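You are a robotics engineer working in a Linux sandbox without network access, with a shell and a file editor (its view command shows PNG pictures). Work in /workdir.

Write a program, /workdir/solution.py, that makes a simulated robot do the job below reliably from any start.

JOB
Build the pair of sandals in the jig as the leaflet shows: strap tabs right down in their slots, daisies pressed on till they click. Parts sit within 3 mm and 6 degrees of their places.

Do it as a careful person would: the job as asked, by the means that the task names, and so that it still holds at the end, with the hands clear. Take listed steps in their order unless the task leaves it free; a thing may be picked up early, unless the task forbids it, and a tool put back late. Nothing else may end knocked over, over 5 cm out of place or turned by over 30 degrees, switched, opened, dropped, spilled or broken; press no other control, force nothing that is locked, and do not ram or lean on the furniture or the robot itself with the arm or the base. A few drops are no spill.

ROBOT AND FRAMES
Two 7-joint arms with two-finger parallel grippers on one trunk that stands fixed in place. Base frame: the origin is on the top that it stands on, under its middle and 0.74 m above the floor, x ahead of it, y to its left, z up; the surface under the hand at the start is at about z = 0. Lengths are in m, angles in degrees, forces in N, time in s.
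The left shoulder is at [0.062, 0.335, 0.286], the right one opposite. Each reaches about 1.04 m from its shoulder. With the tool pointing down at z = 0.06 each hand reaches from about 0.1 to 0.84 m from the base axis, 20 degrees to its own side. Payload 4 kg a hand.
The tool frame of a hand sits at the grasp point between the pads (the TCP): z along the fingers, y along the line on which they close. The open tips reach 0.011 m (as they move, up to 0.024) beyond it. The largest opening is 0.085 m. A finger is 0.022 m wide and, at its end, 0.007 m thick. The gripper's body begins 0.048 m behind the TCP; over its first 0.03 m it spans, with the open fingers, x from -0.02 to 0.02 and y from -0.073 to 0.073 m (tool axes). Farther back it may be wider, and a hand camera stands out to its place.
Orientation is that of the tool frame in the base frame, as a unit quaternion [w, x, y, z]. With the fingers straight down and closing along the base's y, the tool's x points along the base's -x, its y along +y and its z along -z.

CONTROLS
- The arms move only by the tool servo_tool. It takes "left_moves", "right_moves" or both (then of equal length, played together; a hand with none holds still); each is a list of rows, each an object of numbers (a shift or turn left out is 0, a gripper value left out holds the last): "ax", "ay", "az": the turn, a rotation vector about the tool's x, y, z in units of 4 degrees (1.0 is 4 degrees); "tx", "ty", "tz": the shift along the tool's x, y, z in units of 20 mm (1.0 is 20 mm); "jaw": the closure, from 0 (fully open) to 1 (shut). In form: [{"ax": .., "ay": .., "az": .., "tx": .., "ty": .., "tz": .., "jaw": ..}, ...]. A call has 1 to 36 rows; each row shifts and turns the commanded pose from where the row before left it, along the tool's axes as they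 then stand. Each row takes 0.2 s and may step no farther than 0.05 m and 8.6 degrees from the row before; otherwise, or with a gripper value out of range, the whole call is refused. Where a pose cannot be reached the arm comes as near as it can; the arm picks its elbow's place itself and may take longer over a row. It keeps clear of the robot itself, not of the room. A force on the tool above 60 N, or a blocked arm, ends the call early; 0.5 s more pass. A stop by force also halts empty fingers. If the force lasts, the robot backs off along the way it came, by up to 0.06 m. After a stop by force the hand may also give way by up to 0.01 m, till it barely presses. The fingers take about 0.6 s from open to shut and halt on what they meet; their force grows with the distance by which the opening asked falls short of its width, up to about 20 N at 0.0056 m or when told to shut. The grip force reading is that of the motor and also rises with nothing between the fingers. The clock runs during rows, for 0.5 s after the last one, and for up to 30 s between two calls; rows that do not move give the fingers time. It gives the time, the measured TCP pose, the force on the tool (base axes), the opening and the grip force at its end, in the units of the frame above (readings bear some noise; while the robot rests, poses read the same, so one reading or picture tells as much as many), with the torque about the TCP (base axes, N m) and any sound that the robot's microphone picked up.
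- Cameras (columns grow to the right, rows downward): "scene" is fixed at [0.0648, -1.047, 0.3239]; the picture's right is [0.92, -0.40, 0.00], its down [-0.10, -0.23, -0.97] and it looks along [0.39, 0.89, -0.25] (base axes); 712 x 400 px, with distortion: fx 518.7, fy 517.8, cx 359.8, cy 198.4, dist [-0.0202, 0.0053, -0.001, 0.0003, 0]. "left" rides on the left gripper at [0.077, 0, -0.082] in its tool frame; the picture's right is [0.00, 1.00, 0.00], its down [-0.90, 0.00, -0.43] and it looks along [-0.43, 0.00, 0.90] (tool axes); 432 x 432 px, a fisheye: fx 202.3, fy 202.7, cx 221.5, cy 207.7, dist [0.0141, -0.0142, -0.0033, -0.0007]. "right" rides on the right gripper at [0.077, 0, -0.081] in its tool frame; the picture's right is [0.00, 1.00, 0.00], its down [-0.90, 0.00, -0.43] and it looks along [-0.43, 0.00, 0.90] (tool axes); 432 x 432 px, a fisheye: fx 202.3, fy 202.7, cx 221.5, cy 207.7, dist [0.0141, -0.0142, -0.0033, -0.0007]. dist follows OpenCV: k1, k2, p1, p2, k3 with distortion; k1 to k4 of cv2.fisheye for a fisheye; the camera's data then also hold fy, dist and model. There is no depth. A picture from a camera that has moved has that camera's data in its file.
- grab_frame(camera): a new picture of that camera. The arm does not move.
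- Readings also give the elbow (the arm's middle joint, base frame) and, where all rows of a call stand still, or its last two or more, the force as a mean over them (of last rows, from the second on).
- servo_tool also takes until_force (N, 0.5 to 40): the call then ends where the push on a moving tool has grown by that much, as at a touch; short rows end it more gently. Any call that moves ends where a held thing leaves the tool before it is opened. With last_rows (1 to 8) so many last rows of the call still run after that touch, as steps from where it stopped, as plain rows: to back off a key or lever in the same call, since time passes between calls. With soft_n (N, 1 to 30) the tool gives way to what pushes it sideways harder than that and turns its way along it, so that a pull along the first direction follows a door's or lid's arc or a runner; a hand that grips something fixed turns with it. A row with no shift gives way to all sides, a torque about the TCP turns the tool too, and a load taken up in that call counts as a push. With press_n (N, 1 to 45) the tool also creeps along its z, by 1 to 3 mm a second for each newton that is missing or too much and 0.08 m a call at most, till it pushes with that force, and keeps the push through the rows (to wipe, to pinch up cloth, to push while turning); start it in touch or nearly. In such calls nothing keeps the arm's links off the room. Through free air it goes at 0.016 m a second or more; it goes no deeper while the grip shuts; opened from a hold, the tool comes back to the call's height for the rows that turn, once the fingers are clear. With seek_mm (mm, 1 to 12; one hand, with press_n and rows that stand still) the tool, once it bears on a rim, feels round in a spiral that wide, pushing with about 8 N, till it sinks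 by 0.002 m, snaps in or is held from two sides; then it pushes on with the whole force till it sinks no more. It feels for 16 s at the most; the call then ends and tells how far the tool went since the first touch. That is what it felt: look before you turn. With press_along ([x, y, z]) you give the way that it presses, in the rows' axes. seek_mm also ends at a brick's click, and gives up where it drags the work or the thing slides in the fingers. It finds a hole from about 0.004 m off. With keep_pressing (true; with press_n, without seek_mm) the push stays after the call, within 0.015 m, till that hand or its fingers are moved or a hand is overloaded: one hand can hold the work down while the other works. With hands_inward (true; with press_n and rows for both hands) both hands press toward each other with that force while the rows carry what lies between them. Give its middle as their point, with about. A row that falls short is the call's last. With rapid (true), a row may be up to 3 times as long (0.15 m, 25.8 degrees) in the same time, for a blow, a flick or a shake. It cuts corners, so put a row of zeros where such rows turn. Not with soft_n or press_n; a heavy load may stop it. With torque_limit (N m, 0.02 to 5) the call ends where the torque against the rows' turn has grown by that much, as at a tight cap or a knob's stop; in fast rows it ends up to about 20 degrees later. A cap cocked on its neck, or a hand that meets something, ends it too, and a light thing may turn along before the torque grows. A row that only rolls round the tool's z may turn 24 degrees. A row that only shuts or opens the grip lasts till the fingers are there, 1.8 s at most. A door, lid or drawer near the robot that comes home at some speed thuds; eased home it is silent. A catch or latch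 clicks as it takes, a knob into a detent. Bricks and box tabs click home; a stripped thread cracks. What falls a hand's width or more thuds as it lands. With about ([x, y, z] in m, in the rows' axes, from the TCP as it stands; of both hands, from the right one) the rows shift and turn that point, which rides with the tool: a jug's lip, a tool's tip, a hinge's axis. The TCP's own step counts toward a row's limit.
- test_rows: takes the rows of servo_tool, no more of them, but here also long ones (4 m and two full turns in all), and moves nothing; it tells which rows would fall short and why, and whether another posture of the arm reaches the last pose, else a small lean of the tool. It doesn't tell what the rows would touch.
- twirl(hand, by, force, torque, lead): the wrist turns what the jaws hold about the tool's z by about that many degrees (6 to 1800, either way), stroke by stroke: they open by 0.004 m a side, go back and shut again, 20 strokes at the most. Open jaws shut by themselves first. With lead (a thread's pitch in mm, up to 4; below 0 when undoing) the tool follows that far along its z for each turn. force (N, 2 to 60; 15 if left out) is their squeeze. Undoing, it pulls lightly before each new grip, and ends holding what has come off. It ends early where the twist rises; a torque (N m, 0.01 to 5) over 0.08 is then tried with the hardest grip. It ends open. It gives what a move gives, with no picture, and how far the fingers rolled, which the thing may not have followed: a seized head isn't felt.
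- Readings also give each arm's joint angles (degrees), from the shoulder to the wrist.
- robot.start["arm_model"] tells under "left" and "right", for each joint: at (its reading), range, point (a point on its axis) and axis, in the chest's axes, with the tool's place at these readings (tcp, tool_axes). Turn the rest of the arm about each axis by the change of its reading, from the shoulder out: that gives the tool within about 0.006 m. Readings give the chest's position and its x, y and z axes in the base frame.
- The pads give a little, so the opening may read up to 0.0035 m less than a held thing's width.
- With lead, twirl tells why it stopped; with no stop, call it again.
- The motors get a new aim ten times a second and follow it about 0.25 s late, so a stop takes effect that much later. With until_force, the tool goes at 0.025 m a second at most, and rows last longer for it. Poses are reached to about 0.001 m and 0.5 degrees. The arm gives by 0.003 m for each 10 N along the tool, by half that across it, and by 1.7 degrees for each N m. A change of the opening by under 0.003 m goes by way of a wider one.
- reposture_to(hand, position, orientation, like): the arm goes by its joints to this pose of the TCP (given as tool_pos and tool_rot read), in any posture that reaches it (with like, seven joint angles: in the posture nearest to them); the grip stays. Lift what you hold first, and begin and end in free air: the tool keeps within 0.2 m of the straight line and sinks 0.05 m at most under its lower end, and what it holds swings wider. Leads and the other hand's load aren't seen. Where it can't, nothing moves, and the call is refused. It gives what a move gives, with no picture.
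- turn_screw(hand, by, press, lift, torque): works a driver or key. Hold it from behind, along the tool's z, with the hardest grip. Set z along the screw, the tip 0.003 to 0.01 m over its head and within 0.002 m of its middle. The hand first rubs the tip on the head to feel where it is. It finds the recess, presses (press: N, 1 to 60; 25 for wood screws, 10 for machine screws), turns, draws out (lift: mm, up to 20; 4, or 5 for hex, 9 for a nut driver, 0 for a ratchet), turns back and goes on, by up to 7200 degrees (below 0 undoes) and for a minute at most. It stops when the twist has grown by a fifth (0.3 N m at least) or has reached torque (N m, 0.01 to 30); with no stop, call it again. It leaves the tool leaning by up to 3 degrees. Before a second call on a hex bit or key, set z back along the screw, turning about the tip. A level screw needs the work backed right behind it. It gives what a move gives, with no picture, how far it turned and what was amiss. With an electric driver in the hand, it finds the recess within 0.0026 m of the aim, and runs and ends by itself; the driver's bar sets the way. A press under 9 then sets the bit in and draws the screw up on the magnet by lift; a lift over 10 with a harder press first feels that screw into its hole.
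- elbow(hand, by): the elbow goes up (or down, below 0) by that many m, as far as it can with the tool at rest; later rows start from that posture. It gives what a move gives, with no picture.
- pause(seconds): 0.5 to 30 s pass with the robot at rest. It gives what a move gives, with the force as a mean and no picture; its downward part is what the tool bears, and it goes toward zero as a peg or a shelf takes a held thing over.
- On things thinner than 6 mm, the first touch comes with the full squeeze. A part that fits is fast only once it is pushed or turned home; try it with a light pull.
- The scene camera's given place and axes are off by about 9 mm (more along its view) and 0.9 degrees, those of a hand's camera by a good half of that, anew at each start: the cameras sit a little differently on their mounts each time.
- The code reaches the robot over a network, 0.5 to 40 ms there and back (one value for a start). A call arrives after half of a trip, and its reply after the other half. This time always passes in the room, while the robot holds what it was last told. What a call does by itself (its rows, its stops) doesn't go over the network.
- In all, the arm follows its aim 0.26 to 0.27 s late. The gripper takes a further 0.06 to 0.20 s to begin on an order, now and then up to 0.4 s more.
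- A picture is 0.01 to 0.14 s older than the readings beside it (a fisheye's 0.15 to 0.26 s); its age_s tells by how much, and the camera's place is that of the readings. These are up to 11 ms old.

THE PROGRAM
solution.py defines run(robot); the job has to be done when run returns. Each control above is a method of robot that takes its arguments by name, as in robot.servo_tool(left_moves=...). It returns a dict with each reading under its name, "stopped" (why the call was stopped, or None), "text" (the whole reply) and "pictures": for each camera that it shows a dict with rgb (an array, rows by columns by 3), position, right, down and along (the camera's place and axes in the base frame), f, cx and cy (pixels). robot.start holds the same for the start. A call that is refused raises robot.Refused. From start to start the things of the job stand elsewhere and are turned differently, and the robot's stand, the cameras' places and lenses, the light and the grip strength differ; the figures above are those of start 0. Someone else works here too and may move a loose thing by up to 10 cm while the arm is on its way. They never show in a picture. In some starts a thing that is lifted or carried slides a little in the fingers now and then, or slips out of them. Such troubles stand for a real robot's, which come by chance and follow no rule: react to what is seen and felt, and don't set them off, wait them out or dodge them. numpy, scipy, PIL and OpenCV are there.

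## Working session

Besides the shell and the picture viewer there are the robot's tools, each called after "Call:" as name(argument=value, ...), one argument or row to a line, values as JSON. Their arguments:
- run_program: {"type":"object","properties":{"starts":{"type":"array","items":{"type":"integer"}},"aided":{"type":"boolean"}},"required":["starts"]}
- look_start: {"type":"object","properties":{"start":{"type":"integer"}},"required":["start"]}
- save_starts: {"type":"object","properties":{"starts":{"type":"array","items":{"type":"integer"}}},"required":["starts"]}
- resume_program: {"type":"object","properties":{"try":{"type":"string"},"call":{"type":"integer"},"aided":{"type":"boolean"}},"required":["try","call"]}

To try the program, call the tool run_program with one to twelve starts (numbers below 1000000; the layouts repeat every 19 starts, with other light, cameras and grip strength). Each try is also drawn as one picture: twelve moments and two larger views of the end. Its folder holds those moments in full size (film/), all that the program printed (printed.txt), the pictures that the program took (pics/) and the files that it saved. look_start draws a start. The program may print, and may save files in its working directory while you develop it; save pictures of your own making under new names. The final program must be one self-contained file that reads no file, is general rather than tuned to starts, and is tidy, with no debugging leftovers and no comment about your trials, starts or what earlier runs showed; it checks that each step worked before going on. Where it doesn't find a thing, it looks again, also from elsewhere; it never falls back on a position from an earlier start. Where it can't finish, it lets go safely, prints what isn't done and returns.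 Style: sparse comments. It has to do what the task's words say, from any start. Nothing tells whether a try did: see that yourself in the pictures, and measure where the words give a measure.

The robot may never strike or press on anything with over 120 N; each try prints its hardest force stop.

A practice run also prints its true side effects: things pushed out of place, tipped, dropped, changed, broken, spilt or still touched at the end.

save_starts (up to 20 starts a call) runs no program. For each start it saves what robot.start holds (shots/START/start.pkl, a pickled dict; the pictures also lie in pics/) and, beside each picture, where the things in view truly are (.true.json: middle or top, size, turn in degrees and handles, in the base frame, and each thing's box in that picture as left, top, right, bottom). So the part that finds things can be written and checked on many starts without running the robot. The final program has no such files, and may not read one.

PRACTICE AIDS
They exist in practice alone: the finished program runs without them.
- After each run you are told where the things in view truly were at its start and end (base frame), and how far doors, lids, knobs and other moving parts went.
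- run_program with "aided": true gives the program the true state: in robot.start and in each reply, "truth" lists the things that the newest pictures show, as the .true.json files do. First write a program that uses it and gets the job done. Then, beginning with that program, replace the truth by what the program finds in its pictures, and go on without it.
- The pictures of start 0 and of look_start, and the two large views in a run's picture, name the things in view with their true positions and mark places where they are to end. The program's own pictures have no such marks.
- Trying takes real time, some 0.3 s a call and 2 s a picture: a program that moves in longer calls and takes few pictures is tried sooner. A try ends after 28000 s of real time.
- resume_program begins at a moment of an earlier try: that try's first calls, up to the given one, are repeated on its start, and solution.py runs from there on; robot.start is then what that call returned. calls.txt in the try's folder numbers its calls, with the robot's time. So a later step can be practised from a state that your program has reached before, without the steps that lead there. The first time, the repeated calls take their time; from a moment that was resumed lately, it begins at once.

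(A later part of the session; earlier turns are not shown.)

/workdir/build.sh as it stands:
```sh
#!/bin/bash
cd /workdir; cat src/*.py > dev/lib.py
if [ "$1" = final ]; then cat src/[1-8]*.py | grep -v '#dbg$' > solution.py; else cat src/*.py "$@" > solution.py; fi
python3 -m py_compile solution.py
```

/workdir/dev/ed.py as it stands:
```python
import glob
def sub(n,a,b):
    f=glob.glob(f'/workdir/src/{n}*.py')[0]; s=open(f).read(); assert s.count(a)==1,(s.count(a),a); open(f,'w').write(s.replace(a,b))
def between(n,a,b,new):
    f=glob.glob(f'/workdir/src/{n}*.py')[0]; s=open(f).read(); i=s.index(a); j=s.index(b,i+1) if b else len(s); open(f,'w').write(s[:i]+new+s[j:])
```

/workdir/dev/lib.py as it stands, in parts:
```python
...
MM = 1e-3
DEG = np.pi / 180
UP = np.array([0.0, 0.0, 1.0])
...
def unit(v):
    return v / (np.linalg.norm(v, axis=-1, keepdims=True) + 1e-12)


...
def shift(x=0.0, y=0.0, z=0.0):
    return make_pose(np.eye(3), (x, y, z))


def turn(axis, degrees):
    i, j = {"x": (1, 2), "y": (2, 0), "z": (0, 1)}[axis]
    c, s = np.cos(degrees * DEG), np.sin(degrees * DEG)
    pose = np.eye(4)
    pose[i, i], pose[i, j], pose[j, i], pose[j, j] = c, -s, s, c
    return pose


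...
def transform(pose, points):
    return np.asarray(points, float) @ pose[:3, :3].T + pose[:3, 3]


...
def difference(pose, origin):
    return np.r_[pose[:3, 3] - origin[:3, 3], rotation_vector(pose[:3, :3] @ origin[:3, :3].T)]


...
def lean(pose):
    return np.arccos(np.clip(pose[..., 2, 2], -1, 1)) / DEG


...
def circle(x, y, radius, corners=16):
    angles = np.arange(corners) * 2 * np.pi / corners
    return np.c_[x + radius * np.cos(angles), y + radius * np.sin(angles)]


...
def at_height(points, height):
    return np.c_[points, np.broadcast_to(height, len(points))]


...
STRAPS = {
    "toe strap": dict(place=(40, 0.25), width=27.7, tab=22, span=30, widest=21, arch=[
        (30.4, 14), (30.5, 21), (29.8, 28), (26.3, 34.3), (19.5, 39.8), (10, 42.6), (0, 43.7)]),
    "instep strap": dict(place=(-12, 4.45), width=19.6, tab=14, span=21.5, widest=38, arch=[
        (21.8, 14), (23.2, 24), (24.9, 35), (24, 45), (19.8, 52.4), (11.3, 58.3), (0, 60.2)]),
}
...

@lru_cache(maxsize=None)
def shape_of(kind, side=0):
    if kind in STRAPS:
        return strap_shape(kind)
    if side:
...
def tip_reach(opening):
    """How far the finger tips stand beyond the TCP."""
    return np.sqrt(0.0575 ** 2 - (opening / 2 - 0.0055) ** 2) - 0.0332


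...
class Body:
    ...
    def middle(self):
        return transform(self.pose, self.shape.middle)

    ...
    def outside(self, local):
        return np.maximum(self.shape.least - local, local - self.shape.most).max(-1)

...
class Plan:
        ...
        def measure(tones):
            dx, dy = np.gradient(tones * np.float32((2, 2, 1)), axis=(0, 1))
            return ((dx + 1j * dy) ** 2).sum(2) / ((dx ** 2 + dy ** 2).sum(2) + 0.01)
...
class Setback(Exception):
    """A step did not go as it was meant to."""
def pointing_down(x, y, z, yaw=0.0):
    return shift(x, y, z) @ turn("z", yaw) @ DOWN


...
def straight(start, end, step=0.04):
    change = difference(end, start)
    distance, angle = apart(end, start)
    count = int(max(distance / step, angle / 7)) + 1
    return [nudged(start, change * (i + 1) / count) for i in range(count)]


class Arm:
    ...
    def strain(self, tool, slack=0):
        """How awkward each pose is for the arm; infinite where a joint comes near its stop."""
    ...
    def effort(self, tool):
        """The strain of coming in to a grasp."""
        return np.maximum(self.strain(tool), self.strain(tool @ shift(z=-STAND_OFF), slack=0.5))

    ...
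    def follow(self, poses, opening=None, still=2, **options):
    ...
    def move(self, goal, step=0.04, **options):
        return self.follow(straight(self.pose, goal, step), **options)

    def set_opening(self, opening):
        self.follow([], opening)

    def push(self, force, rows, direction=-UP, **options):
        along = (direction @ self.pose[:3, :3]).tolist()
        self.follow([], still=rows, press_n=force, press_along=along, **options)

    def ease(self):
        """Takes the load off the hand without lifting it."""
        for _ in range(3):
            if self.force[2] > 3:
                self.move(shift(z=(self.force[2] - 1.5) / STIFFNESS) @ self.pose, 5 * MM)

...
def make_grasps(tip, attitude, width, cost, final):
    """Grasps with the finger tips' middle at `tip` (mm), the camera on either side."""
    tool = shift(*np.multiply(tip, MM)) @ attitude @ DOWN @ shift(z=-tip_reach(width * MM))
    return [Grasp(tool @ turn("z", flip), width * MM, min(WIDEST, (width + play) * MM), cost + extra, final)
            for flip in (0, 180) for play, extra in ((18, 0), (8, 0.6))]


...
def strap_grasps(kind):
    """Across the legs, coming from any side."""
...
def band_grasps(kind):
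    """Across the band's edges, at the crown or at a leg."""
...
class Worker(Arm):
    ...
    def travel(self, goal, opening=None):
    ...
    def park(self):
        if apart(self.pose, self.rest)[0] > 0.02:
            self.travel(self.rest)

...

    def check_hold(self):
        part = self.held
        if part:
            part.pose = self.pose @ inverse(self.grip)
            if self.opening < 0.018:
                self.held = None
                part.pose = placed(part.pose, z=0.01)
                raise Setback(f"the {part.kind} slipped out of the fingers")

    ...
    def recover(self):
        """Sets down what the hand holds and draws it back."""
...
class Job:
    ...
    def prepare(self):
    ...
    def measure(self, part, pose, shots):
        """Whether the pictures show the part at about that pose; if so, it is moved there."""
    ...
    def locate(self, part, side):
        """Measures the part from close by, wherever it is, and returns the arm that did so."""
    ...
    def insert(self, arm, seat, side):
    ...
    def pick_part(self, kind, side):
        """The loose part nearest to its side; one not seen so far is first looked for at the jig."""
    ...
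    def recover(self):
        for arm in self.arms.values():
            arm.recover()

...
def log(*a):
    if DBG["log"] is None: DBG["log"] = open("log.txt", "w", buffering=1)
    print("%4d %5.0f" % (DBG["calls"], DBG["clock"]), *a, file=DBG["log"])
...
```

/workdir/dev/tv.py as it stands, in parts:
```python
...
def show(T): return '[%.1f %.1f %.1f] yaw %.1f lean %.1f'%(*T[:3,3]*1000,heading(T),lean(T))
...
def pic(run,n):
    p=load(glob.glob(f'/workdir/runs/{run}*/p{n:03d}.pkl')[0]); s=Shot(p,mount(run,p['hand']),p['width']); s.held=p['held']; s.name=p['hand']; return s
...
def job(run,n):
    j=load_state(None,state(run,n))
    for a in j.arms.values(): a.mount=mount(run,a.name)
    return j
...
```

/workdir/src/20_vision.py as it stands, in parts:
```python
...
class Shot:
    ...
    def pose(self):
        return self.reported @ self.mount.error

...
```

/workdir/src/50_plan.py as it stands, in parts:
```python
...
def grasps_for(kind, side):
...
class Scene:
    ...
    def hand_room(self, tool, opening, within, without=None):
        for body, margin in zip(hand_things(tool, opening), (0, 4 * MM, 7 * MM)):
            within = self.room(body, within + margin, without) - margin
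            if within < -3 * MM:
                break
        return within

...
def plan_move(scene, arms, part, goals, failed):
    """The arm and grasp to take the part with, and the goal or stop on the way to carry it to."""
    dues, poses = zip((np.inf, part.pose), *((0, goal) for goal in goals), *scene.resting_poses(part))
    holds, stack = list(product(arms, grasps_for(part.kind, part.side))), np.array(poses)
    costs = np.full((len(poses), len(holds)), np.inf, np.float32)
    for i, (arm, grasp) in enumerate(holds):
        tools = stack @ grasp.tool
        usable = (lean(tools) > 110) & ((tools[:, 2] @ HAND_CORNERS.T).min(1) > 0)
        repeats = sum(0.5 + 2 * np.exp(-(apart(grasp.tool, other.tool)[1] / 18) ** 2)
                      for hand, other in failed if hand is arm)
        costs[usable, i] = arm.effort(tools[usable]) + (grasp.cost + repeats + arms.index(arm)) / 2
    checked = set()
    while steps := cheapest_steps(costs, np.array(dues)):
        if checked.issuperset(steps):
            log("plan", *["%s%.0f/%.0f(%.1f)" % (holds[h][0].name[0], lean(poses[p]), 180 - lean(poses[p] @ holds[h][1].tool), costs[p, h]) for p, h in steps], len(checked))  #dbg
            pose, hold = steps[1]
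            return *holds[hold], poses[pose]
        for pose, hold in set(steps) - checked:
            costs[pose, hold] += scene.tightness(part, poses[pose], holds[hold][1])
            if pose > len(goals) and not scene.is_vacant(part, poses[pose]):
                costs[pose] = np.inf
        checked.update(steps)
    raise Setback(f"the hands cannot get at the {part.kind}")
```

View /workdir/v/a.png

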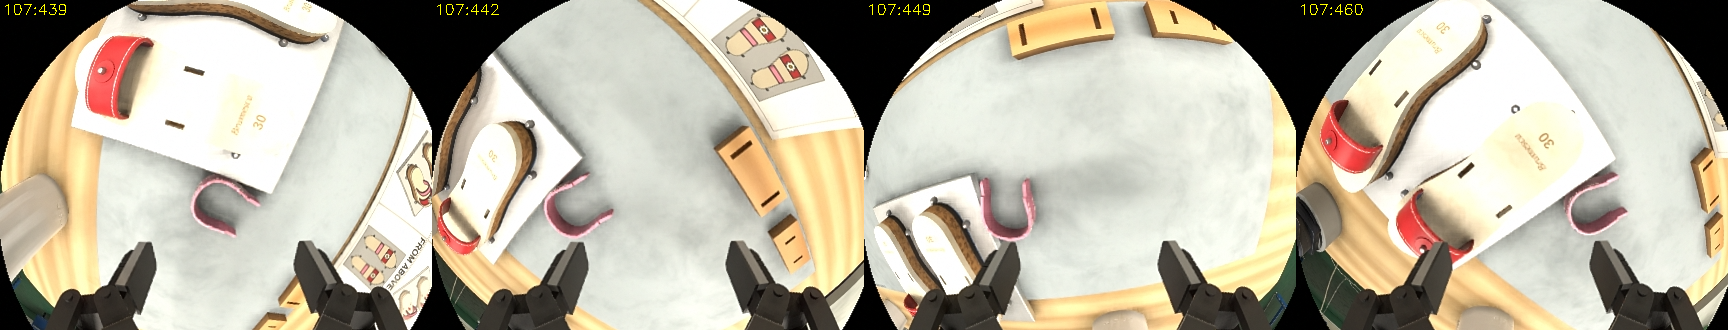

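```bash
cd /workdir && for f in runs/01[4-9]_*/log.txt runs/02*/log.txt; do awk -v f=${f:5:12} '/SETBACK.*(slipped|oddly)/{print f, prev; print "    ", $0; want=1} want&&/locate|sightings|plan /{print "    ", $0; if(/plan /)want=0; n++; if(n>6){want=0;n=0}} {prev=$0}' $f | sed 's/F \[[^]]*\] J \[[^]]*\]//' | cut -c1-170; done
```

```text
015_start40/  257   378    . left 5  err 0.8 0.1 [298.1 337.2  57.8]  w 0.3 stopped in row 5: the held thing left the tool
      257   378 SETBACK the footbed slipped out of the fingers
      264   383 locate footbed [273.9 332.7 9.4] yaw -159.6 lean 0.3 d [ 3.4  0.9 -0.6 -0.4  0.2  0.9] q 0.91
      303   433 locate footbed [224.1 -397.3 9.2] yaw 179.2 lean 0.1 d [ 0.4  0.4  0.4  0.4  0.1 -0.1] q 0.95
      327   466 locate footbed [275.0 169.6 10.4] yaw 179.8 lean 0.0 d [ 0.5 -0.7  0.4 -0.2 -0.3  0.1] q 0.91
      361   509 locate toe strap [512.2 261.1 1.1] yaw 169.0 lean 2.3 d [   3.2   -0.4   -0.6   -2.4   -3.1 -177.9] q 0.75
      398   555 locate toe strap [508.8 -371.8 5.2] yaw 133.5 lean 8.4 d [-0.6  0.7  0.3  2.1  0.8  0.1] q 0.76
      420   584 locate toe strap [274.3 -429.2 10.0] yaw -19.2 lean 1.0 d [   0.     0.2   -0.7   -0.6   -1.8 -178.1] q 0.83
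      455   624 locate instep strap [459.3 109.0 11.9] yaw -179.7 lean 0.4 d [ 0.5 -1.5 -0.4 -1.7  0.1  1.1] q 0.78
017_start77/  239   345    . right 11  err 98.0 0.4 [318.9 -81.3  91.9]  w 0.1 stopped in row 8: the held thing left the tool
      239   345 SETBACK the footbed slipped out of the fingers
      246   351 locate footbed [346.9 -66.8 9.9] yaw -12.1 lean 0.6 d [  1.   10.9  -0.1  -0.1  -0.8 -11.9] q 0.05
      246   351 sightings [('[347.8 -253.6 9.4] yaw -0.2 lean 0.1', '0.94')]
      252   375 locate footbed [346.9 -252.8 8.5] yaw -0.4 lean 0.1 d [-0.9  0.8 -1.   0.1  0.1 -0.2] q 0.95
      288   414 locate toe strap [602.0 357.8 1.9] yaw -175.7 lean 2.9 d [ 2.8 -1.3  1.  -2.6 -3.1 -0.5] q 0.75
      323   456 locate toe strap [508.6 -229.6 11.5] yaw 179.3 lean 1.9 d [   8.4    1.5  -38.    -0.3 -149.5  -12.4] q 0.70
      359   497 locate instep strap [657.8 222.1 62.0] yaw 38.6 lean 179.7 d [-1.1 -0.8  0.3 -0.1  0.6  1.5] q 0.73
      369   518 locate instep strap [658.4 222.4 63.5] yaw -55.0 lean 178.6 d [ 0.7  0.3  1.4 -0.1  1.2 -0.1] q 0.66
018_start82/  135   212    . left 29  err 36.9 139.2 [336.6 -40.3  65. ]  w 0.0 stopped in row 8: the held thing left the tool
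      135   212 SETBACK the cork slipped out of the fingers
      142   219 locate cork [319.9 -21.6 13.4] yaw 140.6 lean 2.2 d [ 0.9 -1.9  3.4  1.7 -0.7  1.2] q 0.10
      142   219 sightings [('[308.7 -26.1 9.2] yaw 170.2 lean 0.2', '0.87'), ('[236.6 -12.8 7.3] yaw -10.3 lean 3.7', '0.26')]
      148   244 locate cork [308.7 -25.8 9.2] yaw 170.2 lean 0.2 d [-0.   0.3 -0.  -0.4  0.2  0. ] q 0.87
      148   244 plan r0/0(1.1) r0/0(0.5) 2
018_start95/  230   361    . left 15  err 17.4 0.3 [ 266.9 -119.2   93.8]  w 0.0 stopped in row 14: the held thing left the tool
      230   361 SETBACK the footbed slipped out of the fingers
      237   368 locate footbed [293.0 -124.5 9.9] yaw -1.9 lean 0.3 d [ 0.9 -1.4 -0.1 -0.1 -0.1 -2. ] q 0.05
      237   368 sightings [('[290.6 38.4 14.7] yaw 0.6 lean 9.9', '0.90'), ('[243.2 -396.0 17.6] yaw 4.7 lean 2.1', '0.31'), ('[289.4 26.2 42.7] yaw 173.7 lean 7.5', '0.2
      243   394 locate footbed [291.0 37.6 15.1] yaw 0.6 lean 9.9 d [ 0.5 -0.8  0.4 -0.1 -0.1  0. ] q 0.95
      243   394 plan r10/10(0.7) r0/0(0.5) 2
018_start98/  102   177    . right 5  err 2.9 0.4 [ 313.8 -119.7   63.2]  w 0.0 stopped in row 5: the held thing left the tool
      102   177 SETBACK the sole slipped out of the fingers
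      109   183 locate sole [341.2 -115.6 10.0] yaw -0.2 lean 0.3 d [0. 0. 0. 0. 0. 0.] q 0.00
      109   183 sightings [('[338.8 -162.6 26.3] yaw -0.7 lean 22.5', '0.90'), ('[67.6 -11.1 82.9] yaw -177.6 lean 2.5', '0.55')]
      115   209 locate sole [338.4 -162.6 25.9] yaw -0.9 lean 22.6 d [-0.4 -0.1 -0.4  0.   0.2 -0.1] q 0.91
      115   209 plan r23/31(1.4) r0/20(1.4) 2
022_start84/   65   112    . left 12  err 151.9 0.5 [250.7 -36.4  72.6]  w 0.1 stopped in row 8: the held thing left the tool
       65   112 SETBACK the sole slipped out of the fingers
       72   120 locate sole [280.3 -37.2 10.7] yaw 0.9 lean 1.3 d [ 2.3  3.4  0.7  0.  -1.2  1. ] q 0.09
       72   120 sightings [('[287.9 105.1 8.9] yaw 3.4 lean 0.5', '0.95'), ('[299.8 -310.7 30.3] yaw -153.9 lean 12.0', '0.71'), ('[318.5 -306.4 36.9] yaw 3.5 lean 4.5', 
       78   147 locate sole [288.3 104.9 9.0] yaw 3.4 lean 0.3 d [ 0.3 -0.3  0.1  0.2 -0.  -0. ] q 0.92
       78   147 plan r0/0(1.0) r0/0(0.8) 6
022_start84/  341   524 grip [-0.7  1.2 -0.6 -2.   0.8  2.4] q 0.27
      341   524 SETBACK the toe strap sits oddly in the fingers
      359   562 locate toe strap [315.6 98.3 47.4] yaw -165.0 lean 99.0 d [  9.4 -62.1  20.4 -97.   16.8  11.1] q 0.32
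      359   562 sightings [('[326.0 110.8 55.8] yaw 9.9 lean 154.4', '0.90'), ('[333.4 -89.2 96.5] yaw -144.0 lean 172.0', '0.84'), ('[335.4 -58.9 109.7] yaw 5.8 lean 151
      365   574 locate toe strap [325.9 110.9 55.9] yaw 12.2 lean 154.2 d [-0.1  0.1  0.  -0.5  0.2  0.1] q 0.90
022_start84/  602   980    . right 19  err 1.9 0.9 [ 335.5 -216.5  139.2]  w 0.2 heard: thud stopped in row 19: the held thing left the tool
      602   980 SETBACK the daisy slipped out of the fingers
      609   986 locate daisy [332.5 -217.9 10.0] yaw 89.1 lean 0.0 d [0.  0.  0.  0.1 0.4 0. ] q 0.00
      609   986 sightings [('[242.7 -829.9 3.8] yaw 16.8 lean 2.4', '0.70'), ('[386.8 -281.6 14.5] yaw 24.2 lean 24.5', '0.55'), ('[499.2 -151.0 41.1] yaw -145.1 lean 177
      615  1005 locate daisy [242.7 -829.9 3.8] yaw 16.8 lean 0.0 d [ 0.   0.   0.  -1.6 -1.8 -0. ] q 0.00
      621  1014 locate daisy [387.4 -280.9 17.3] yaw 22.9 lean 34.6 d [ 0.6  0.7  2.8 10.   0.  -1.4] q 0.83
      621  1014 plan r35/20(1.4) r0/15(0.9) 8
022_start85/  260   418    . right 5  err 1.2 0.2 [ 359.3 -467.3   54.1]  w 0.2 stopped in row 5: the held thing left the tool
      260   418 SETBACK the footbed slipped out of the fingers
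      267   425 locate footbed [331.7 -472.0 8.5] yaw -178.8 lean 0.3 d [ 0.5  0.2 -1.5  0.5  0.  -0.5] q 0.96
      267   425 plan r0/0(1.3) r0/0(2.5) 2
022_start86/  139   219    . left 9  err 18.2 0.5 [ 285.2 -217.6   92.5]  w 0.1 stopped in row 8: the held thing left the tool
      139   219 SETBACK the cork slipped out of the fingers
      146   227 locate cork [310.3 -220.7 13.4] yaw 3.6 lean 6.2 d [-1.9  0.8  3.4  2.5 -5.2  3.5] q 0.04
      146   227 sightings [('[327.8 -101.3 21.5] yaw 5.7 lean 2.1', '0.30')]
      152   258 locate cork [327.8 -99.9 18.1] yaw 7.3 lean 6.2 d [-0.   1.4 -3.4 -4.6  3.5  1.5] q 0.43
      161   271 sightings [('[328.3 -101.2 23.2] yaw 7.7 lean 20.7', '0.86')]
      167   302 locate cork [328.1 -101.1 24.4] yaw 7.8 lean 20.9 d [-0.2  0.1  1.2 -0.1  0.1  0.1] q 0.85
      167   302 plan r21/21(0.5) r0/0(0.5) 2
023_start101  214   380    . right 5  err 1.7 0.0 [ 227.1 -687.2   51.1]  w 0.0 stopped in row 5: the held thing left the tool
      214   380 SETBACK the cork slipped out of the fingers
      221   385 locate cork [254.9 -693.8 6.1] yaw -27.4 lean 6.0 d [ 1.9  1.1 -3.9  0.5 -0.5  1.3] q 0.84
      221   385 plan r6/23(1.4) r0/20(1.4) 2
023_start101  268   444    . left 10  err 2.6 0.3 [309.3 -67.5  90.8]  w 0.0 stopped in row 10: the held thing left the tool
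      268   444 SETBACK the footbed slipped out of the fingers
      275   449 locate footbed [339.8 -77.3 10.4] yaw 0.8 lean 2.8 d [ 4.2 -5.7  0.4  0.7  2.7  1. ] q 0.04
      275   449 sightings [('[343.7 55.9 9.9] yaw 6.1 lean 0.5', '0.93')]
      281   477 locate footbed [343.8 56.2 9.3] yaw 6.0 lean 0.2 d [ 0.1  0.3 -0.7  0.3 -0.3 -0. ] q 0.96
      281   477 plan r0/0(0.5) r0/0(0.5) 2
023_start102  211   315    . left 14  err 4.0 0.4 [ 283.5 -132.1   94.1]  w 0.0 stopped in row 14: the held thing left the tool
      211   315 SETBACK the footbed slipped out of the fingers
      218   321 locate footbed [307.8 -129.1 10.2] yaw 1.6 lean 7.3 d [-3.1  7.2  0.2 -3.  -6.4  1.4] q 0.03
      218   321 sightings [('[324.8 33.2 15.6] yaw 8.6 lean 9.9', '0.88'), ('[269.6 -402.3 11.9] yaw 1.2 lean 1.7', '0.26')]
      224   348 locate footbed [325.4 33.2 16.1] yaw 8.7 lean 9.8 d [ 0.6  0.   0.6  0.1 -0.   0.1] q 0.96
      224   348 plan r10/10(0.6) r0/0(0.5) 2
023_start107  211   327    . left 14  err 195.3 24.2 [259.7 121.7  75.4]  w 0.0 stopped in row 9: the held thing left the tool
      211   327 SETBACK the footbed slipped out of the fingers
      218   333 locate footbed [230.2 112.6 10.0] yaw -157.1 lean 1.5 d [0. 0. 0. 0. 0. 0.] q 0.00
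      218   333 sightings [('[255.1 261.9 8.7] yaw -140.6 lean 0.1', '0.97'), ('[272.7 251.5 30.4] yaw -123.5 lean 16.5', '0.44'), ('[280.2 272.0 9.0] yaw 51.4 lean 10.5'
      224   359 locate footbed [255.8 261.5 8.8] yaw -140.6 lean 0.1 d [ 0.6 -0.4  0.1  0.1 -0.  -0.1] q 0.95
      224   359 plan l0/30(1.8) l0/30(2.4) 2
023_start107  429   664    . right 15  err 4.0 0.2 [ 251.6 -160.3  126.5]  w 0.1 stopped in row 15: the held thing left the tool
      429   664 SETBACK the instep strap slipped out of the fingers
      436   673 locate instep strap [196.9 -150.3 30.3] yaw -13.4 lean 19.1 d [-51.9   9.7  20.3  27.7  -4.3 165.2] q 0.17
      436   673 sightings [('[338.4 -252.8 12.8] yaw 169.6 lean 87.1', '0.66'), ('[199.4 -50.3 58.3] yaw -1.6 lean 15.4', '0.27')]
      442   684 locate instep strap [337.4 -251.1 13.2] yaw 163.4 lean 87.3 d [-0.9  1.7  0.4  7.2 -2.1  0.9] q 0.56
```

```bash
cd /workdir && cat >> src/50_plan.py <<'EOF'


def open_ways(scene, arms, part):
    """Level shifts that nothing blocks, first those that leave most ways to grasp the part."""
    def room(way):
        return scene.room(Body(part.shape, shift(*way + 3 * MM * UP) @ part.pose), MM, part)

    def access(way):
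        tools = shift(*way + 2 * MM * UP) @ part.pose @ np.array([grasp.tool for grasp in grasps])
        reached = np.isfinite([arm.effort(tools) for arm in arms]).any(0) & (lean(tools) > 110)
        return sum(scene.hand_room(tools[i], grasps[i].opening, MM, part) > 0 for i in np.flatnonzero(reached))

    grasps = grasps_for(part.kind, part.side)[::2]
    ways = [way for length in (0.035, 0.07) for way in at_height(circle(0, 0, length, 12), 0)
            if part.middle[0] + way[0] > min(0.2, part.middle[0])
            and all(room(way * share) > room(0 * way) - MM for share in (0.15, 0.3, 0.5, 0.75, 1))]
    return sorted(ways, key=lambda way: -access(way) / np.linalg.norm(way))


def plan_drag(scene, arms, part, skip):
    """The arm to drag a hemmed-in part with, where its shut fingers press on it, and the way."""
    points = transform(part.pose, part.shape.skin)
    tops = np.where(cdist(points[:, :2], points[:, :2]) < 0.012, points[:, 2], 0).max(1)
    spots = sorted(at_height(points[:, :2], tops)[points[:, 2] > tops - 2 * MM],
                   key=lambda spot: np.linalg.norm(spot - part.middle))
    for way in open_ways(scene, arms, part)[skip:]:
        options = []
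        for spot, arm, yaw, pitch in product(spots[:60:4], arms, range(0, 360, 30), range(-45, 46, 15)):
            tip = shift(11 * MM * np.sign(pitch), 0, -tip_reach(0))
            tool = pointing_down(*spot, yaw) @ turn("y", pitch) @ tip
            tools = np.array([shift(*step) @ tool for step in (0 * way, way / 2, way, 0.04 * UP)])
            aside = np.linalg.norm(np.cross(spot - part.middle, unit(way)))
            options.append((arm.strain(tools).max() + arms.index(arm) + abs(pitch) / 15 + aside / 0.01, arm, tools))
        for cost, arm, tools in sorted(options, key=itemgetter(0)):
            if np.isfinite(cost) and all(scene.hand_room(tool, 0, 2 * MM, part) > MM for tool in tools):
                return arm, tools[0], way
    raise Setback(f"the hands cannot get at the {part.kind}")
EOF
python3 - <<'EOF'
import sys;sys.path.insert(0,'dev')
from ed import *
sub('60','''    def check_hold(self):''','''    def drag(self, part, tool, way):
        self.partner.park()
        self.set_opening(0)
        self.travel(shift(z=0.025) @ tool)
        self.move(shift(z=-4 * MM) @ tool, 3 * MM, until_force=2)
        self.push(4, 2)
        self.push(4, 0, straight(self.pose, shift(*way) @ self.pose, 4 * MM))
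        self.ease()
        self.move(shift(z=0.04) @ self.pose, 0.01)
        part.pose = shift(*way) @ part.pose

    def check_hold(self):''')
between('40','    def push(','    def ease(','''    def push(self, force, rows, poses=(), **options):
        along = (-UP @ self.pose[:3, :3]).tolist()
        self.follow(list(poses), still=rows, press_n=force, press_along=along, **options)

''')
EOF
./build.sh; cat > /tmp/t.py <<'EOF'
import sys;sys.path.insert(0,'/workdir/dev')
from tv import *
j=job('023_start107',410); sc=j.scene; part=j.pick_part('instep strap',1); arms=list(j.arms.values())
shots=[pic('023_start107',n) for n in (446,449)]
print(j.measure(part,shift(.31,-.245,.01),shots))
t=time.time(); print(np.array(open_ways(sc,arms,part))*1e3,time.time()-t)
for p in sc.loose:
    t=time.time(); arm,tool,way=plan_drag(sc,arms,p,0); print(p.kind,show(p.pose),arm.name,show(tool),way*1e3,time.time()-t)
EOF
python3 /tmp/t.py
```

```text
locate instep strap [337.7 -250.3 19.5] yaw -13.6 lean 90.2 d [ 27.7  -5.3   9.5 -10.4 -89.3 -10.6] q 0.73
True
[[-30.31 -17.5    0.  ]
 [ 30.31 -17.5    0.  ]
 [ 17.5  -30.31   0.  ]
 [-17.5  -30.31   0.  ]
 [ -0.   -35.     0.  ]
 [ 35.   -60.62   0.  ]
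 [ 60.62 -35.     0.  ]
 [-35.   -60.62   0.  ]
 [-60.62 -35.     0.  ]
 [ -0.   -70.     0.  ]
 [-35.     0.     0.  ]
 [-70.     0.     0.  ]] 0.582268238067627
instep strap [459.6 113.1 10.4] yaw 0.7 lean 3.8 left [459.0 109.8 95.8] yaw 0.0 lean 180.0 [-30.31  17.5    0.  ] 2.7424378395080566
instep strap [337.7 -250.3 19.5] yaw -13.6 lean 90.2 left [327.0 -224.0 53.3] yaw 0.0 lean 180.0 [-30.31 -17.5    0.  ] 1.0824391841888428
daisy [423.9 14.7 9.2] yaw 7.1 lean 5.5 left [423.2 14.1 42.5] yaw 0.0 lean 180.0 [-30.31  17.5    0.  ] 5.7882304191589355
daisy [553.7 142.0 -3.0] yaw 26.8 lean 2.4 left [553.1 153.7 30.2] yaw 0.0 lean 180.0 [ 0. 35.  0.] 3.0114357471466064
```

```bash
cd /workdir && python3 - <<'EOF'
import sys;sys.path.insert(0,'dev')
from ed import *
sub('50','''            aside = np.linalg.norm(np.cross(spot - part.middle, unit(way)))
''','''            aside = np.linalg.norm((spot - part.middle - 4 * MM * unit(way))[:2])
''')
EOF
cat > dev/x3.py <<'EOF'

def run(robot):
    job = Job(robot); job.prepare()
    parts = [job.pick_part(k, 1) for k in ("footbed", "sole", "cork", "daisy")] + [p for p in job.scene.loose if p.kind in STRAPS and lean(p.pose) > 45]
    for part in parts:
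        try:
            arm = job.locate(part, 1); p0 = part.pose
            arm, tool, way = plan_drag(job.scene, [arm, arm.partner], part, 0)
            arm.drag(part, tool, way); job.locate(part, 1)
            print(part.kind, np.round(way * 1e3), np.round(difference(part.pose, p0) * [1e3, 1e3, 1e3, 57, 57, 57]))
        except Setback as s:
            print(part.kind, s); job.recover()
EOF
./build.sh dev/x3.py
```

```text
(no output)
```

Call:
run_program(
  starts=[9,12],
)

```text
start 9: the program ran to its end; ended at 361 s after 192 calls; force stops 0; side effects: none; picture: runs/024_start9/film.png
truly, at the start (base frame, m): sandal jig middle [0.336, -0.11, 0.019], turned -90.0 degrees; left rubber sole middle [0.344, 0.179, 0.023], turned -90.0 degrees; left cork platform middle [0.344, 0.074, 0.017], turned -90.0 degrees; left footbed middle [0.426, 0.362, 0.012], turned -165.0 degrees; toe strap middle [0.519, 0.194, 0.03], turned -7.0 degrees; instep strap middle [0.519, 0.02, 0.019], turned 50.0 degrees; right rubber sole middle [0.344, -0.294, 0.023], turned -90.0 degrees; right cork platform middle [0.317, -0.598, 0.013], turned -103.0 degrees; right footbed middle [0.331, -0.473, 0.014], turned 91.0 degrees; toe strap middle [0.489, -0.255, 0.035], turned 88.0 degrees; instep strap middle [0.443, -0.416, 0.019], turned 105.0 degrees; daisy middle [0.498, -0.029, 0.014], turned -44.0 degrees; daisy middle [0.487, -0.563, 0.013], turned -46.0 degrees; sandal board middle [0.374, -0.11, 0.013], turned -90.0 degrees; sandal leaflet middle [0.644, -0.11, 0.133], turned -90.0 degrees
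truly, at the end (base frame, m): sandal jig middle [0.336, -0.11, 0.019], turned -90.0 degrees; left rubber sole middle [0.344, 0.179, 0.023], turned -90.0 degrees; left cork platform middle [0.344, 0.074, 0.017], turned -90.0 degrees; left footbed middle [0.42, 0.376, 0.011], turned -164.0 degrees; toe strap middle [0.519, 0.194, 0.03], turned -7.0 degrees; instep strap middle [0.518, 0.02, 0.019], turned 45.0 degrees; right rubber sole middle [0.344, -0.294, 0.023], turned -90.0 degrees; right cork platform middle [0.317, -0.598, 0.013], turned -103.0 degrees; right footbed middle [0.331, -0.473, 0.014], turned 91.0 degrees; toe strap middle [0.489, -0.255, 0.035], turned 88.0 degrees; instep strap middle [0.443, -0.417, 0.019], turned 104.0 degrees; daisy middle [0.498, -0.029, 0.014], turned -44.0 degrees; daisy middle [0.487, -0.563, 0.013], turned -47.0 degrees; sandal board middle [0.374, -0.11, 0.013], turned -90.0 degrees; sandal leaflet middle [0.644, -0.11, 0.133], turned -90.0 degrees
footbed [-17.  30.   0.] [-6. 14. -1.  0.  0.  1.]
sole [-30.  17.   0.] [-0.  0.  0. -0. -0. -0.]
cork [-30.  17.   0.] [-1. -0.  0. -1. -0.  0.]
daisy [ -0. -35.   0.] [-0. -0. -1.  0.  0. 45.]
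instep strap [ 0. 35.  0.] [ 1. -1.  4. -1.  6.  2.]
instep strap [-35.   0.   0.] [ 1.  2.  4.  1.  2. -4.]

start 12: the program ran to its end; ended at 371 s after 182 calls; force stops 0; side effects: none; picture: runs/024_start12/film.png
truly, at the start (base frame, m): sandal jig middle [0.241, -0.097, 0.019], turned 88.0 degrees; left rubber sole middle [0.294, 0.179, 0.023], turned -90.0 degrees; left cork platform middle [0.294, 0.074, 0.017], turned -90.0 degrees; left footbed middle [0.267, 0.377, 0.011], turned 147.0 degrees; toe strap middle [0.551, 0.246, 0.014], turned 140.0 degrees; instep strap middle [0.459, 0.11, 0.042], turned -90.0 degrees; right rubber sole middle [0.294, -0.294, 0.023], turned -90.0 degrees; right cork platform middle [0.405, -0.537, 0.017], turned 100.0 degrees; right footbed middle [0.294, -0.399, 0.014], turned -90.0 degrees; toe strap middle [0.459, -0.33, 0.037], turned -90.0 degrees; instep strap middle [0.549, -0.452, 0.031], turned 48.0 degrees; daisy middle [0.553, 0.141, 0.005], turned 27.0 degrees; daisy middle [0.423, 0.013, 0.014], turned 96.0 degrees; sandal leaflet middle [0.594, -0.11, 0.133], turned -90.0 degrees; sandal board middle [0.324, -0.11, 0.013], turned -90.0 degrees
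truly, at the end (base frame, m): sandal jig middle [0.241, -0.097, 0.019], turned 88.0 degrees; left rubber sole middle [0.294, 0.179, 0.023], turned -90.0 degrees; left cork platform middle [0.294, 0.074, 0.017], turned -90.0 degrees; left footbed middle [0.283, 0.381, 0.01], turned 130.0 degrees; toe strap middle [0.567, 0.264, 0.024], turned 145.0 degrees; instep strap middle [0.459, 0.11, 0.042], turned -90.0 degrees; right rubber sole middle [0.294, -0.294, 0.023], turned -90.0 degrees; right cork platform middle [0.405, -0.537, 0.017], turned 100.0 degrees; right footbed middle [0.294, -0.399, 0.014], turned -90.0 degrees; toe strap middle [0.459, -0.33, 0.037], turned -90.0 degrees; instep strap middle [0.549, -0.452, 0.031], turned 48.0 degrees; daisy middle [0.553, 0.141, 0.005], turned 27.0 degrees; daisy middle [0.423, 0.013, 0.014], turned 96.0 degrees; sandal leaflet middle [0.594, -0.11, 0.133], turned -90.0 degrees; sandal board middle [0.324, -0.11, 0.013], turned -90.0 degrees
footbed [35.  0.  0.] [ 16.   4.  -0.  -0.  -1. -17.]
sole [-17.  30.   0.] [ 0. -0. -0.  1. -0. -0.]
cork [35.  0.  0.] [-0. -0.  0. -0. -0. -0.]
daisy [-18. -30.   0.] [-1.  0.  0.  0. -0. -0.]
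toe strap [ 0. 35.  0.] [ 27.  27.  32. -48.  42.   8.]
```

```bash
cd /workdir && grep -B1 -A1 "press_n" runs/024_start9/log.txt | cut -c1-190 | head -40
```

```text
  58   129    . left 12 {'until_force': 2} err 3.8 0.5 [422.  361.5  40.8] F [-0.3 -0.1  0.6] J [  0  34   8 122 -11  24  16] w 0.0 stopped in row 11: touch
  59   130    . left 2 {'press_n': 4} err 0.1 0.1 [422.  361.5  40.7] F [-0.4 -0.2  4.2] J [  0  34   8 122 -11  24  17] w 0.0 
  60   132    . left 9 {'press_n': 4} err 2.1 0.2 [404.1 391.5  38.7] F [ 1.1 -1.   2.6] J [ -6  33   7 125 -10  22  21] w 0.0 
  61   134    . left 7  err 0.9 0.1 [404.3 392.3  78.3] F [-0.1  0.3  0.5] J [ -4  27   9 123  -8  30  20] w 0.0 
--
  83   180    . left 12 {'until_force': 2} err 3.5 0.3 [343.7 174.9  41.1] F [-0.1  0.8  0.2] J [ 29  31   1 129   0  20   2] w 0.0 stopped in row 11: touch
  84   181    . left 2 {'press_n': 4} err 0.1 0.1 [343.7 174.9  41. ] F [-0.7  0.4  5.6] J [ 29  31   1 129   0  20   2] w 0.0 
  85   183    . left 9 {'press_n': 4} err 2.5 0.4 [315.4 190.9  40.8] F [ 2.6 -1.   4.2] J [ 29  29   1 135   0  15   2] w 0.0 
  86   184    . left 3  err 3.3 0.3 [312.8 192.6  40.8] F [0.1 0.9 0.1] J [ 29  29   1 136   0  15   2] w 0.0 
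--
 109   229    . left 12 {'until_force': 2} err 3.8 0.3 [342.5  70.5  48.5] F [0.1 0.7 0.1] J [ 43  34   0 118   0  28 -12] w 0.0 stopped in row 12: touch
 110   230    . left 2 {'press_n': 4} err 0.1 0.1 [342.5  70.5  48.4] F [-0.7  0.4  7.1] J [ 43  34   0 118   0  28 -12] w 0.0 
 111   232    . left 9 {'press_n': 4} err 1.6 0.3 [313.2  86.8  48.5] F [ 2.3 -0.7  3.4] J [ 44  31   0 124   0  24 -14] w 0.0 
 112   233    . left 3  err 1.7 0.5 [312.   87.2  48.3] F [ 1.6 -0.9  2.7] J [ 44  32   0 124   0  24 -14] w 0.0 
--
 135   284    . left 12 {'until_force': 2} err 5.0 0.3 [498.2 -33.1  43.3] F [-0.7  0.9  1.3] J [ 46  51  11  79 -11  51  -2] w 0.0 stopped in row 11: touch
 136   285    . left 2 {'press_n': 4} err 0.2 0.1 [498.4 -33.2  43.2] F [-1.4  1.3  4.9] J [ 46  51  11  79 -11  51  -2] w 0.0 
 137   287    . left 9 {'press_n': 4} err 9.7 0.0 [497.7 -68.   33.5] F [ 0.6 -0.2 -0.1] J [ 48  54  11  73 -11  53  -5] w 0.0 
 138   289    . left 7  err 0.4 0.0 [498.  -68.   73.3] F [0.6 0.1 0.4] J [ 48  51  11  72 -10  58  -5] w 0.0 
--
 162   324    . right 12 {'until_force': 2} err 3.6 0.3 [ 437.3 -391.1   52.7] F [-0.1  0.2  0.6] J [ -3  33   9 118 -10  30  20] w 0.1 stopped in row 11: touch
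 163   325    . right 2 {'press_n': 4} err 0.1 0.0 [ 437.3 -391.1   52.6] F [-0.6 -0.8  4.4] J [ -3  33   9 118 -10  30  20] w 0.1 
 164   327    . right 9 {'press_n': 4} err 9.2 0.0 [ 437.  -355.7   43.4] F [ 0.6 -0.3 -0.2] J [  2  34   9 119 -11  28  15] w 0.1 
 165   329    . right 7  err 1.2 0.0 [ 438.2 -356.    83.3] F [-0.3  0.   0. ] J [  3  29  10 117  -9  34  14] w 0.1 
--
 183   352    . left 12 {'until_force': 2} err 4.3 0.3 [501.2  -1.   52.8] F [0.3 0.6 0.7] J [40 48  5 83 -5 50 -3] w 0.0 stopped in row 10: touch
 184   353    . left 2 {'press_n': 4} err 0.3 0.0 [501.4  -1.2  52.6] F [-1.4  1.1  5.6] J [40 48  5 83 -5 50 -3] w 0.0 
 185   355    . left 9 {'press_n': 4} err 8.5 0.1 [465.9  -1.4  44.1] F [ 0.1 -0.2 -0.2] J [42 46  5 90 -5 44 -5] w 0.0 
 186   357    . left 7  err 0.7 0.2 [466.2  -1.7  84.6] F [0.3 0.3 0.2] J [42 42  5 88 -5 50 -5] w 0.0 
```

```bash
cd /workdir && cat dev/sheet.py; python3 dev/sheet.py 023_start107 442 471
```

```text
import sys,glob,cv2,numpy as np
from vis import grid
run=glob.glob(f'/workdir/runs/{sys.argv[1]}*')[0]; lo,hi=int(sys.argv[2]),int(sys.argv[3]); k=int(sys.argv[4]) if len(sys.argv)>4 else 240
fs=[f for f in sorted(glob.glob(run+'/d*.jpg')) if lo<=int(f.split('/')[-1][1:].split('_')[0])<=hi]
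cv2.imwrite('/workdir/v/a.png',grid([cv2.resize(cv2.imread(f),(k,k),interpolation=cv2.INTER_AREA) for f in fs],min(len(fs),max(4,1600//k))))
```

View /workdir/v/a.png

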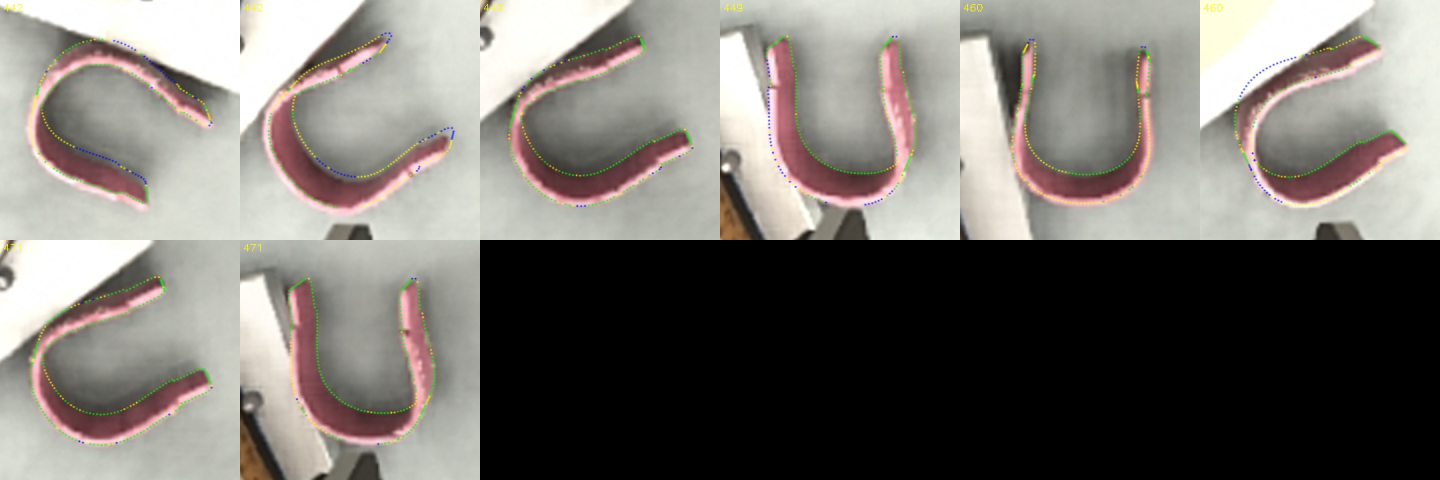

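```bash
cd /workdir && python3 - <<'EOF'
import sys;sys.path.insert(0,'dev')
from ed import *
between('50','def open_ways(',None,'''def open_ways(scene, arms, part):
    """Level shifts of the part that nothing blocks, with the share of grasps that each leaves free."""
    def room(way):
        return scene.room(Body(part.shape, shift(*way + 3 * MM * UP) @ part.pose), MM, part)

    grasps = grasps_for(part.kind, part.side)[::2]
    for way in at_height(np.vstack([circle(0, 0, 0.04, 12), circle(0, 0, 0.08, 12)]), 0):
        if (part.middle[0] + way[0] > min(0.2, part.middle[0])
                and all(room(way * share) > room(0 * way) - MM for share in (0.15, 0.3, 0.5, 0.75, 1))):
            tools = shift(*way + 2 * MM * UP) @ part.pose @ np.array([grasp.tool for grasp in grasps])
            reached = np.isfinite([arm.effort(tools) for arm in arms]).any(0) & (lean(tools) > 110)
            free = [scene.hand_room(tools[i], grasps[i].opening, MM, part) > 0 for i in np.flatnonzero(reached)]
            if any(free):
                yield way, np.mean(free)


def plan_push(scene, arms, part):
    """The arm to push a hemmed-in part into the open with, where its shut fingers start, and the way."""
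    points, options = transform(part.pose, part.shape.skin), []
    pitches = np.repeat((0, 20, -20, 40, -40), 12)
    attitudes = np.array([pointing_down(0, 0, 0, 30 * i) @ turn("y", pitch)
                          @ shift(11 * MM * np.sign(pitch), 0, -tip_reach(0)) for i, pitch in enumerate(pitches)])
    for (way, access), slant, arm in product(open_ways(scene, arms, part), range(-45, 46, 15), arms):
        back = transform(turn("z", slant), -unit(way))
        rear = points[points @ back > (points @ back).max() - MM]
        x, y, _ = rear.mean(0) + 0.014 * back - 0.005 * unit(way)
        tools = shift(x, y, rear[:, 2].min() + 2.5 * MM) @ attitudes
        costs = (np.maximum(arm.strain(tools), arm.strain(shift(*way) @ tools)) + arms.index(arm)
                 + (abs(pitches) + abs(slant)) / 15 + abs(tools[:, :3, 1] @ back)
                 + np.linalg.norm(way) / 0.03 - 2 * np.log(access))
        options += [(cost, arm, tool, way) for cost, tool in zip(costs, tools) if np.isfinite(cost)]
    for _, arm, tool, way in sorted(options, key=itemgetter(0)):
        stages = ((0 * way, None), (0.025 * UP, None), (way / 2, part), (way, part), (way + 0.04 * UP, part))
        if all(scene.hand_room(shift(*step) @ tool, 0, 2 * MM, without) > MM for step, without in stages):
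            return arm, tool, way
    raise Setback(f"the hands cannot get at the {part.kind}")
''')
between('60','    def drag(','    def check_hold(','''    def shove(self, part, tool, way):
        self.partner.park()
        self.set_opening(0)
        self.travel(shift(z=0.025) @ tool)
        self.move(tool, 5 * MM, until_force=4)
        self.ease()
        self.move(shift(*way) @ self.pose, 5 * MM, until_force=6)
        part.pose = shift(*(self.pose - tool)[:2, 3]) @ part.pose
        self.move(shift(*-5 * MM * unit(way)) @ self.pose)
        self.move(shift(z=0.04) @ self.pose, 0.01)

''')
between('40','    def push(','    def ease(','''    def push(self, force, rows, **options):
        along = (-UP @ self.pose[:3, :3]).tolist()
        self.follow([], still=rows, press_n=force, press_along=along, **options)

''')
sub('50','''@lru_cache(maxsize=None)
def grasps_for(kind, side):
    if kind in STRAPS:
        return strap_grasps(kind) + band_grasps(kind)''','''def pinch_grasps(kind):
    """With one finger inside the arch and one outside."""
    arch, grasps = np.array(STRAPS[kind]["arch"]), []
    for i, leg, edge, pitch in product(range(1, 5), (1, -1), (90, -90), (0, 25, -25, 45, -45)):
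        (y, z), (dy, dz) = arch[i], arch[i + 1] - arch[i - 1]
        attitude = turn("x", leg * np.arctan2(-dy, dz) / DEG) @ turn("y", edge + pitch)
        grasps += make_grasps((0, leg * y, z), attitude, 4, 5, False)[::2]
    return grasps


@lru_cache(maxsize=None)
def grasps_for(kind, side):
    if kind in STRAPS:
        return strap_grasps(kind) + band_grasps(kind) + pinch_grasps(kind)''')
EOF
grep -n "final" src/*.py
```

```text
src/50_plan.py:5:Grasp = namedtuple("Grasp", "tool width opening cost final")
src/50_plan.py:13:def make_grasps(tip, attitude, width, cost, final):
src/50_plan.py:16:    return [Grasp(tool @ turn("z", flip), width * MM, min(WIDEST, (width + play) * MM), cost + extra, final)
```

```bash
cd /workdir && for f in runs/018*/log.txt runs/02[23]*/log.txt; do awk -v f=${f:5:12} '/=====/{k=$4" "$5} / plan /{split($(NF-1),a,"[/(]"); if(a[2]>20) print f,k,$0}' $f; done; ls -la --time-style=full-iso runs/018_start82 | head -5; ls runs/018_start82/*.py
```

```text
018_start82/ daisy 1  477   708 plan l0/30(2.5) l0/30(1.7) 166
018_start82/ daisy 1  501   743 plan l0/45(2.3) l0/45(2.8) 224
018_start95/ footbed -1  278   436 plan r0/30(1.3) r0/30(1.3) 2
018_start95/ instep strap  384   562 plan l1/31(0.7) l0/30(1.9) 19
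018_start95/ instep strap  466   682 plan r90/15(0.4) r90/15(0.9) r90/60(2.2) r0/30(0.4) 49
018_start95/ instep strap  491   721 plan r92/62(2.6) r0/30(0.4) 12
018_start96/ instep strap  338   471 plan l179/15(2.8) l180/15(0.4) l180/60(1.6) l90/30(0.4) l90/60(2.0) l0/30(0.4) 612
018_start96/ instep strap  348   494 plan l180/30(2.6) l180/30(2.3) l180/60(1.9) l90/30(0.6) l90/60(2.2) l0/30(0.6) 718
018_start96/ instep strap  369   530 plan l176/60(1.8) l90/30(0.6) l90/60(2.2) l0/30(0.6) 74
018_start96/ instep strap  379   547 plan l176/45(2.0) l90/45(2.3) l90/60(2.6) l0/30(0.9) 169
018_start96/ instep strap  400   576 plan l91/61(2.7) l0/30(0.9) 15
018_start96/ instep strap  414   599 plan l91/61(4.2) l0/30(2.1) 22
018_start97/ instep strap  423   608 plan r0/30(0.5) r0/30(0.4) 2
018_start98/ instep strap  405   582 plan r90/15(0.4) r90/15(0.9) r90/60(2.0) r0/30(0.4) 37
018_start98/ instep strap  426   610 plan r90/60(2.0) r0/30(0.4) 4
022_start84/ instep strap  493   803 plan r89/1(0.4) r90/0(1.2) r90/60(1.7) r0/30(0.4) 55
022_start84/ instep strap  517   848 plan r92/62(2.5) r0/30(0.9) 12
022_start85/ instep strap  380   606 plan r90/30(3.0) r90/30(1.4) l90/60(1.6) l0/30(0.4) 154
022_start85/ instep strap  410   666 plan l89/59(1.3) l0/30(0.4) 6
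022_start86/ toe strap  392   644 plan r2/28(2.1) r0/30(2.1) 38
022_start91/ instep strap  357   546 plan l1/29(0.6) l0/30(0.6) 16
022_start94/ instep strap  354   538 plan l2/30(0.6) l0/30(0.6) 14
022_start94/ instep strap  398   621 plan r177/60(1.3) r90/30(0.4) r90/60(2.0) r0/30(0.4) 24
022_start94/ instep strap  420   655 plan r91/62(2.4) r0/30(0.4) 8
023_start101 daisy 1  500   744 plan l0/30(2.4) l0/30(1.8) 152
023_start102 instep strap  370   524 plan l0/30(0.7) l0/30(0.9) 20
023_start107 footbed 1  224   359 plan l0/30(1.8) l0/30(2.4) 2
023_start112 instep strap  347   492 plan l0/30(1.2) l0/30(0.4) 24
023_start112 daisy 1  419   587 plan l0/30(3.2) l0/30(1.3) 332
total 96624
drwxr-xr-x  4 agent agent   12288 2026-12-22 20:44:18.885893578 +0000 .
drwxr-xr-x 60 agent agent    4096 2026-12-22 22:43:35.736936241 +0000 ..
-rw-r--r--  1 agent agent   15564 1970-01-01 00:00:00.000000000 +0000 calls.txt
-rw-r--r--  1 agent agent   25076 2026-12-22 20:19:45.891251099 +0000 d054_001.jpg
runs/018_start82/solution.py
```

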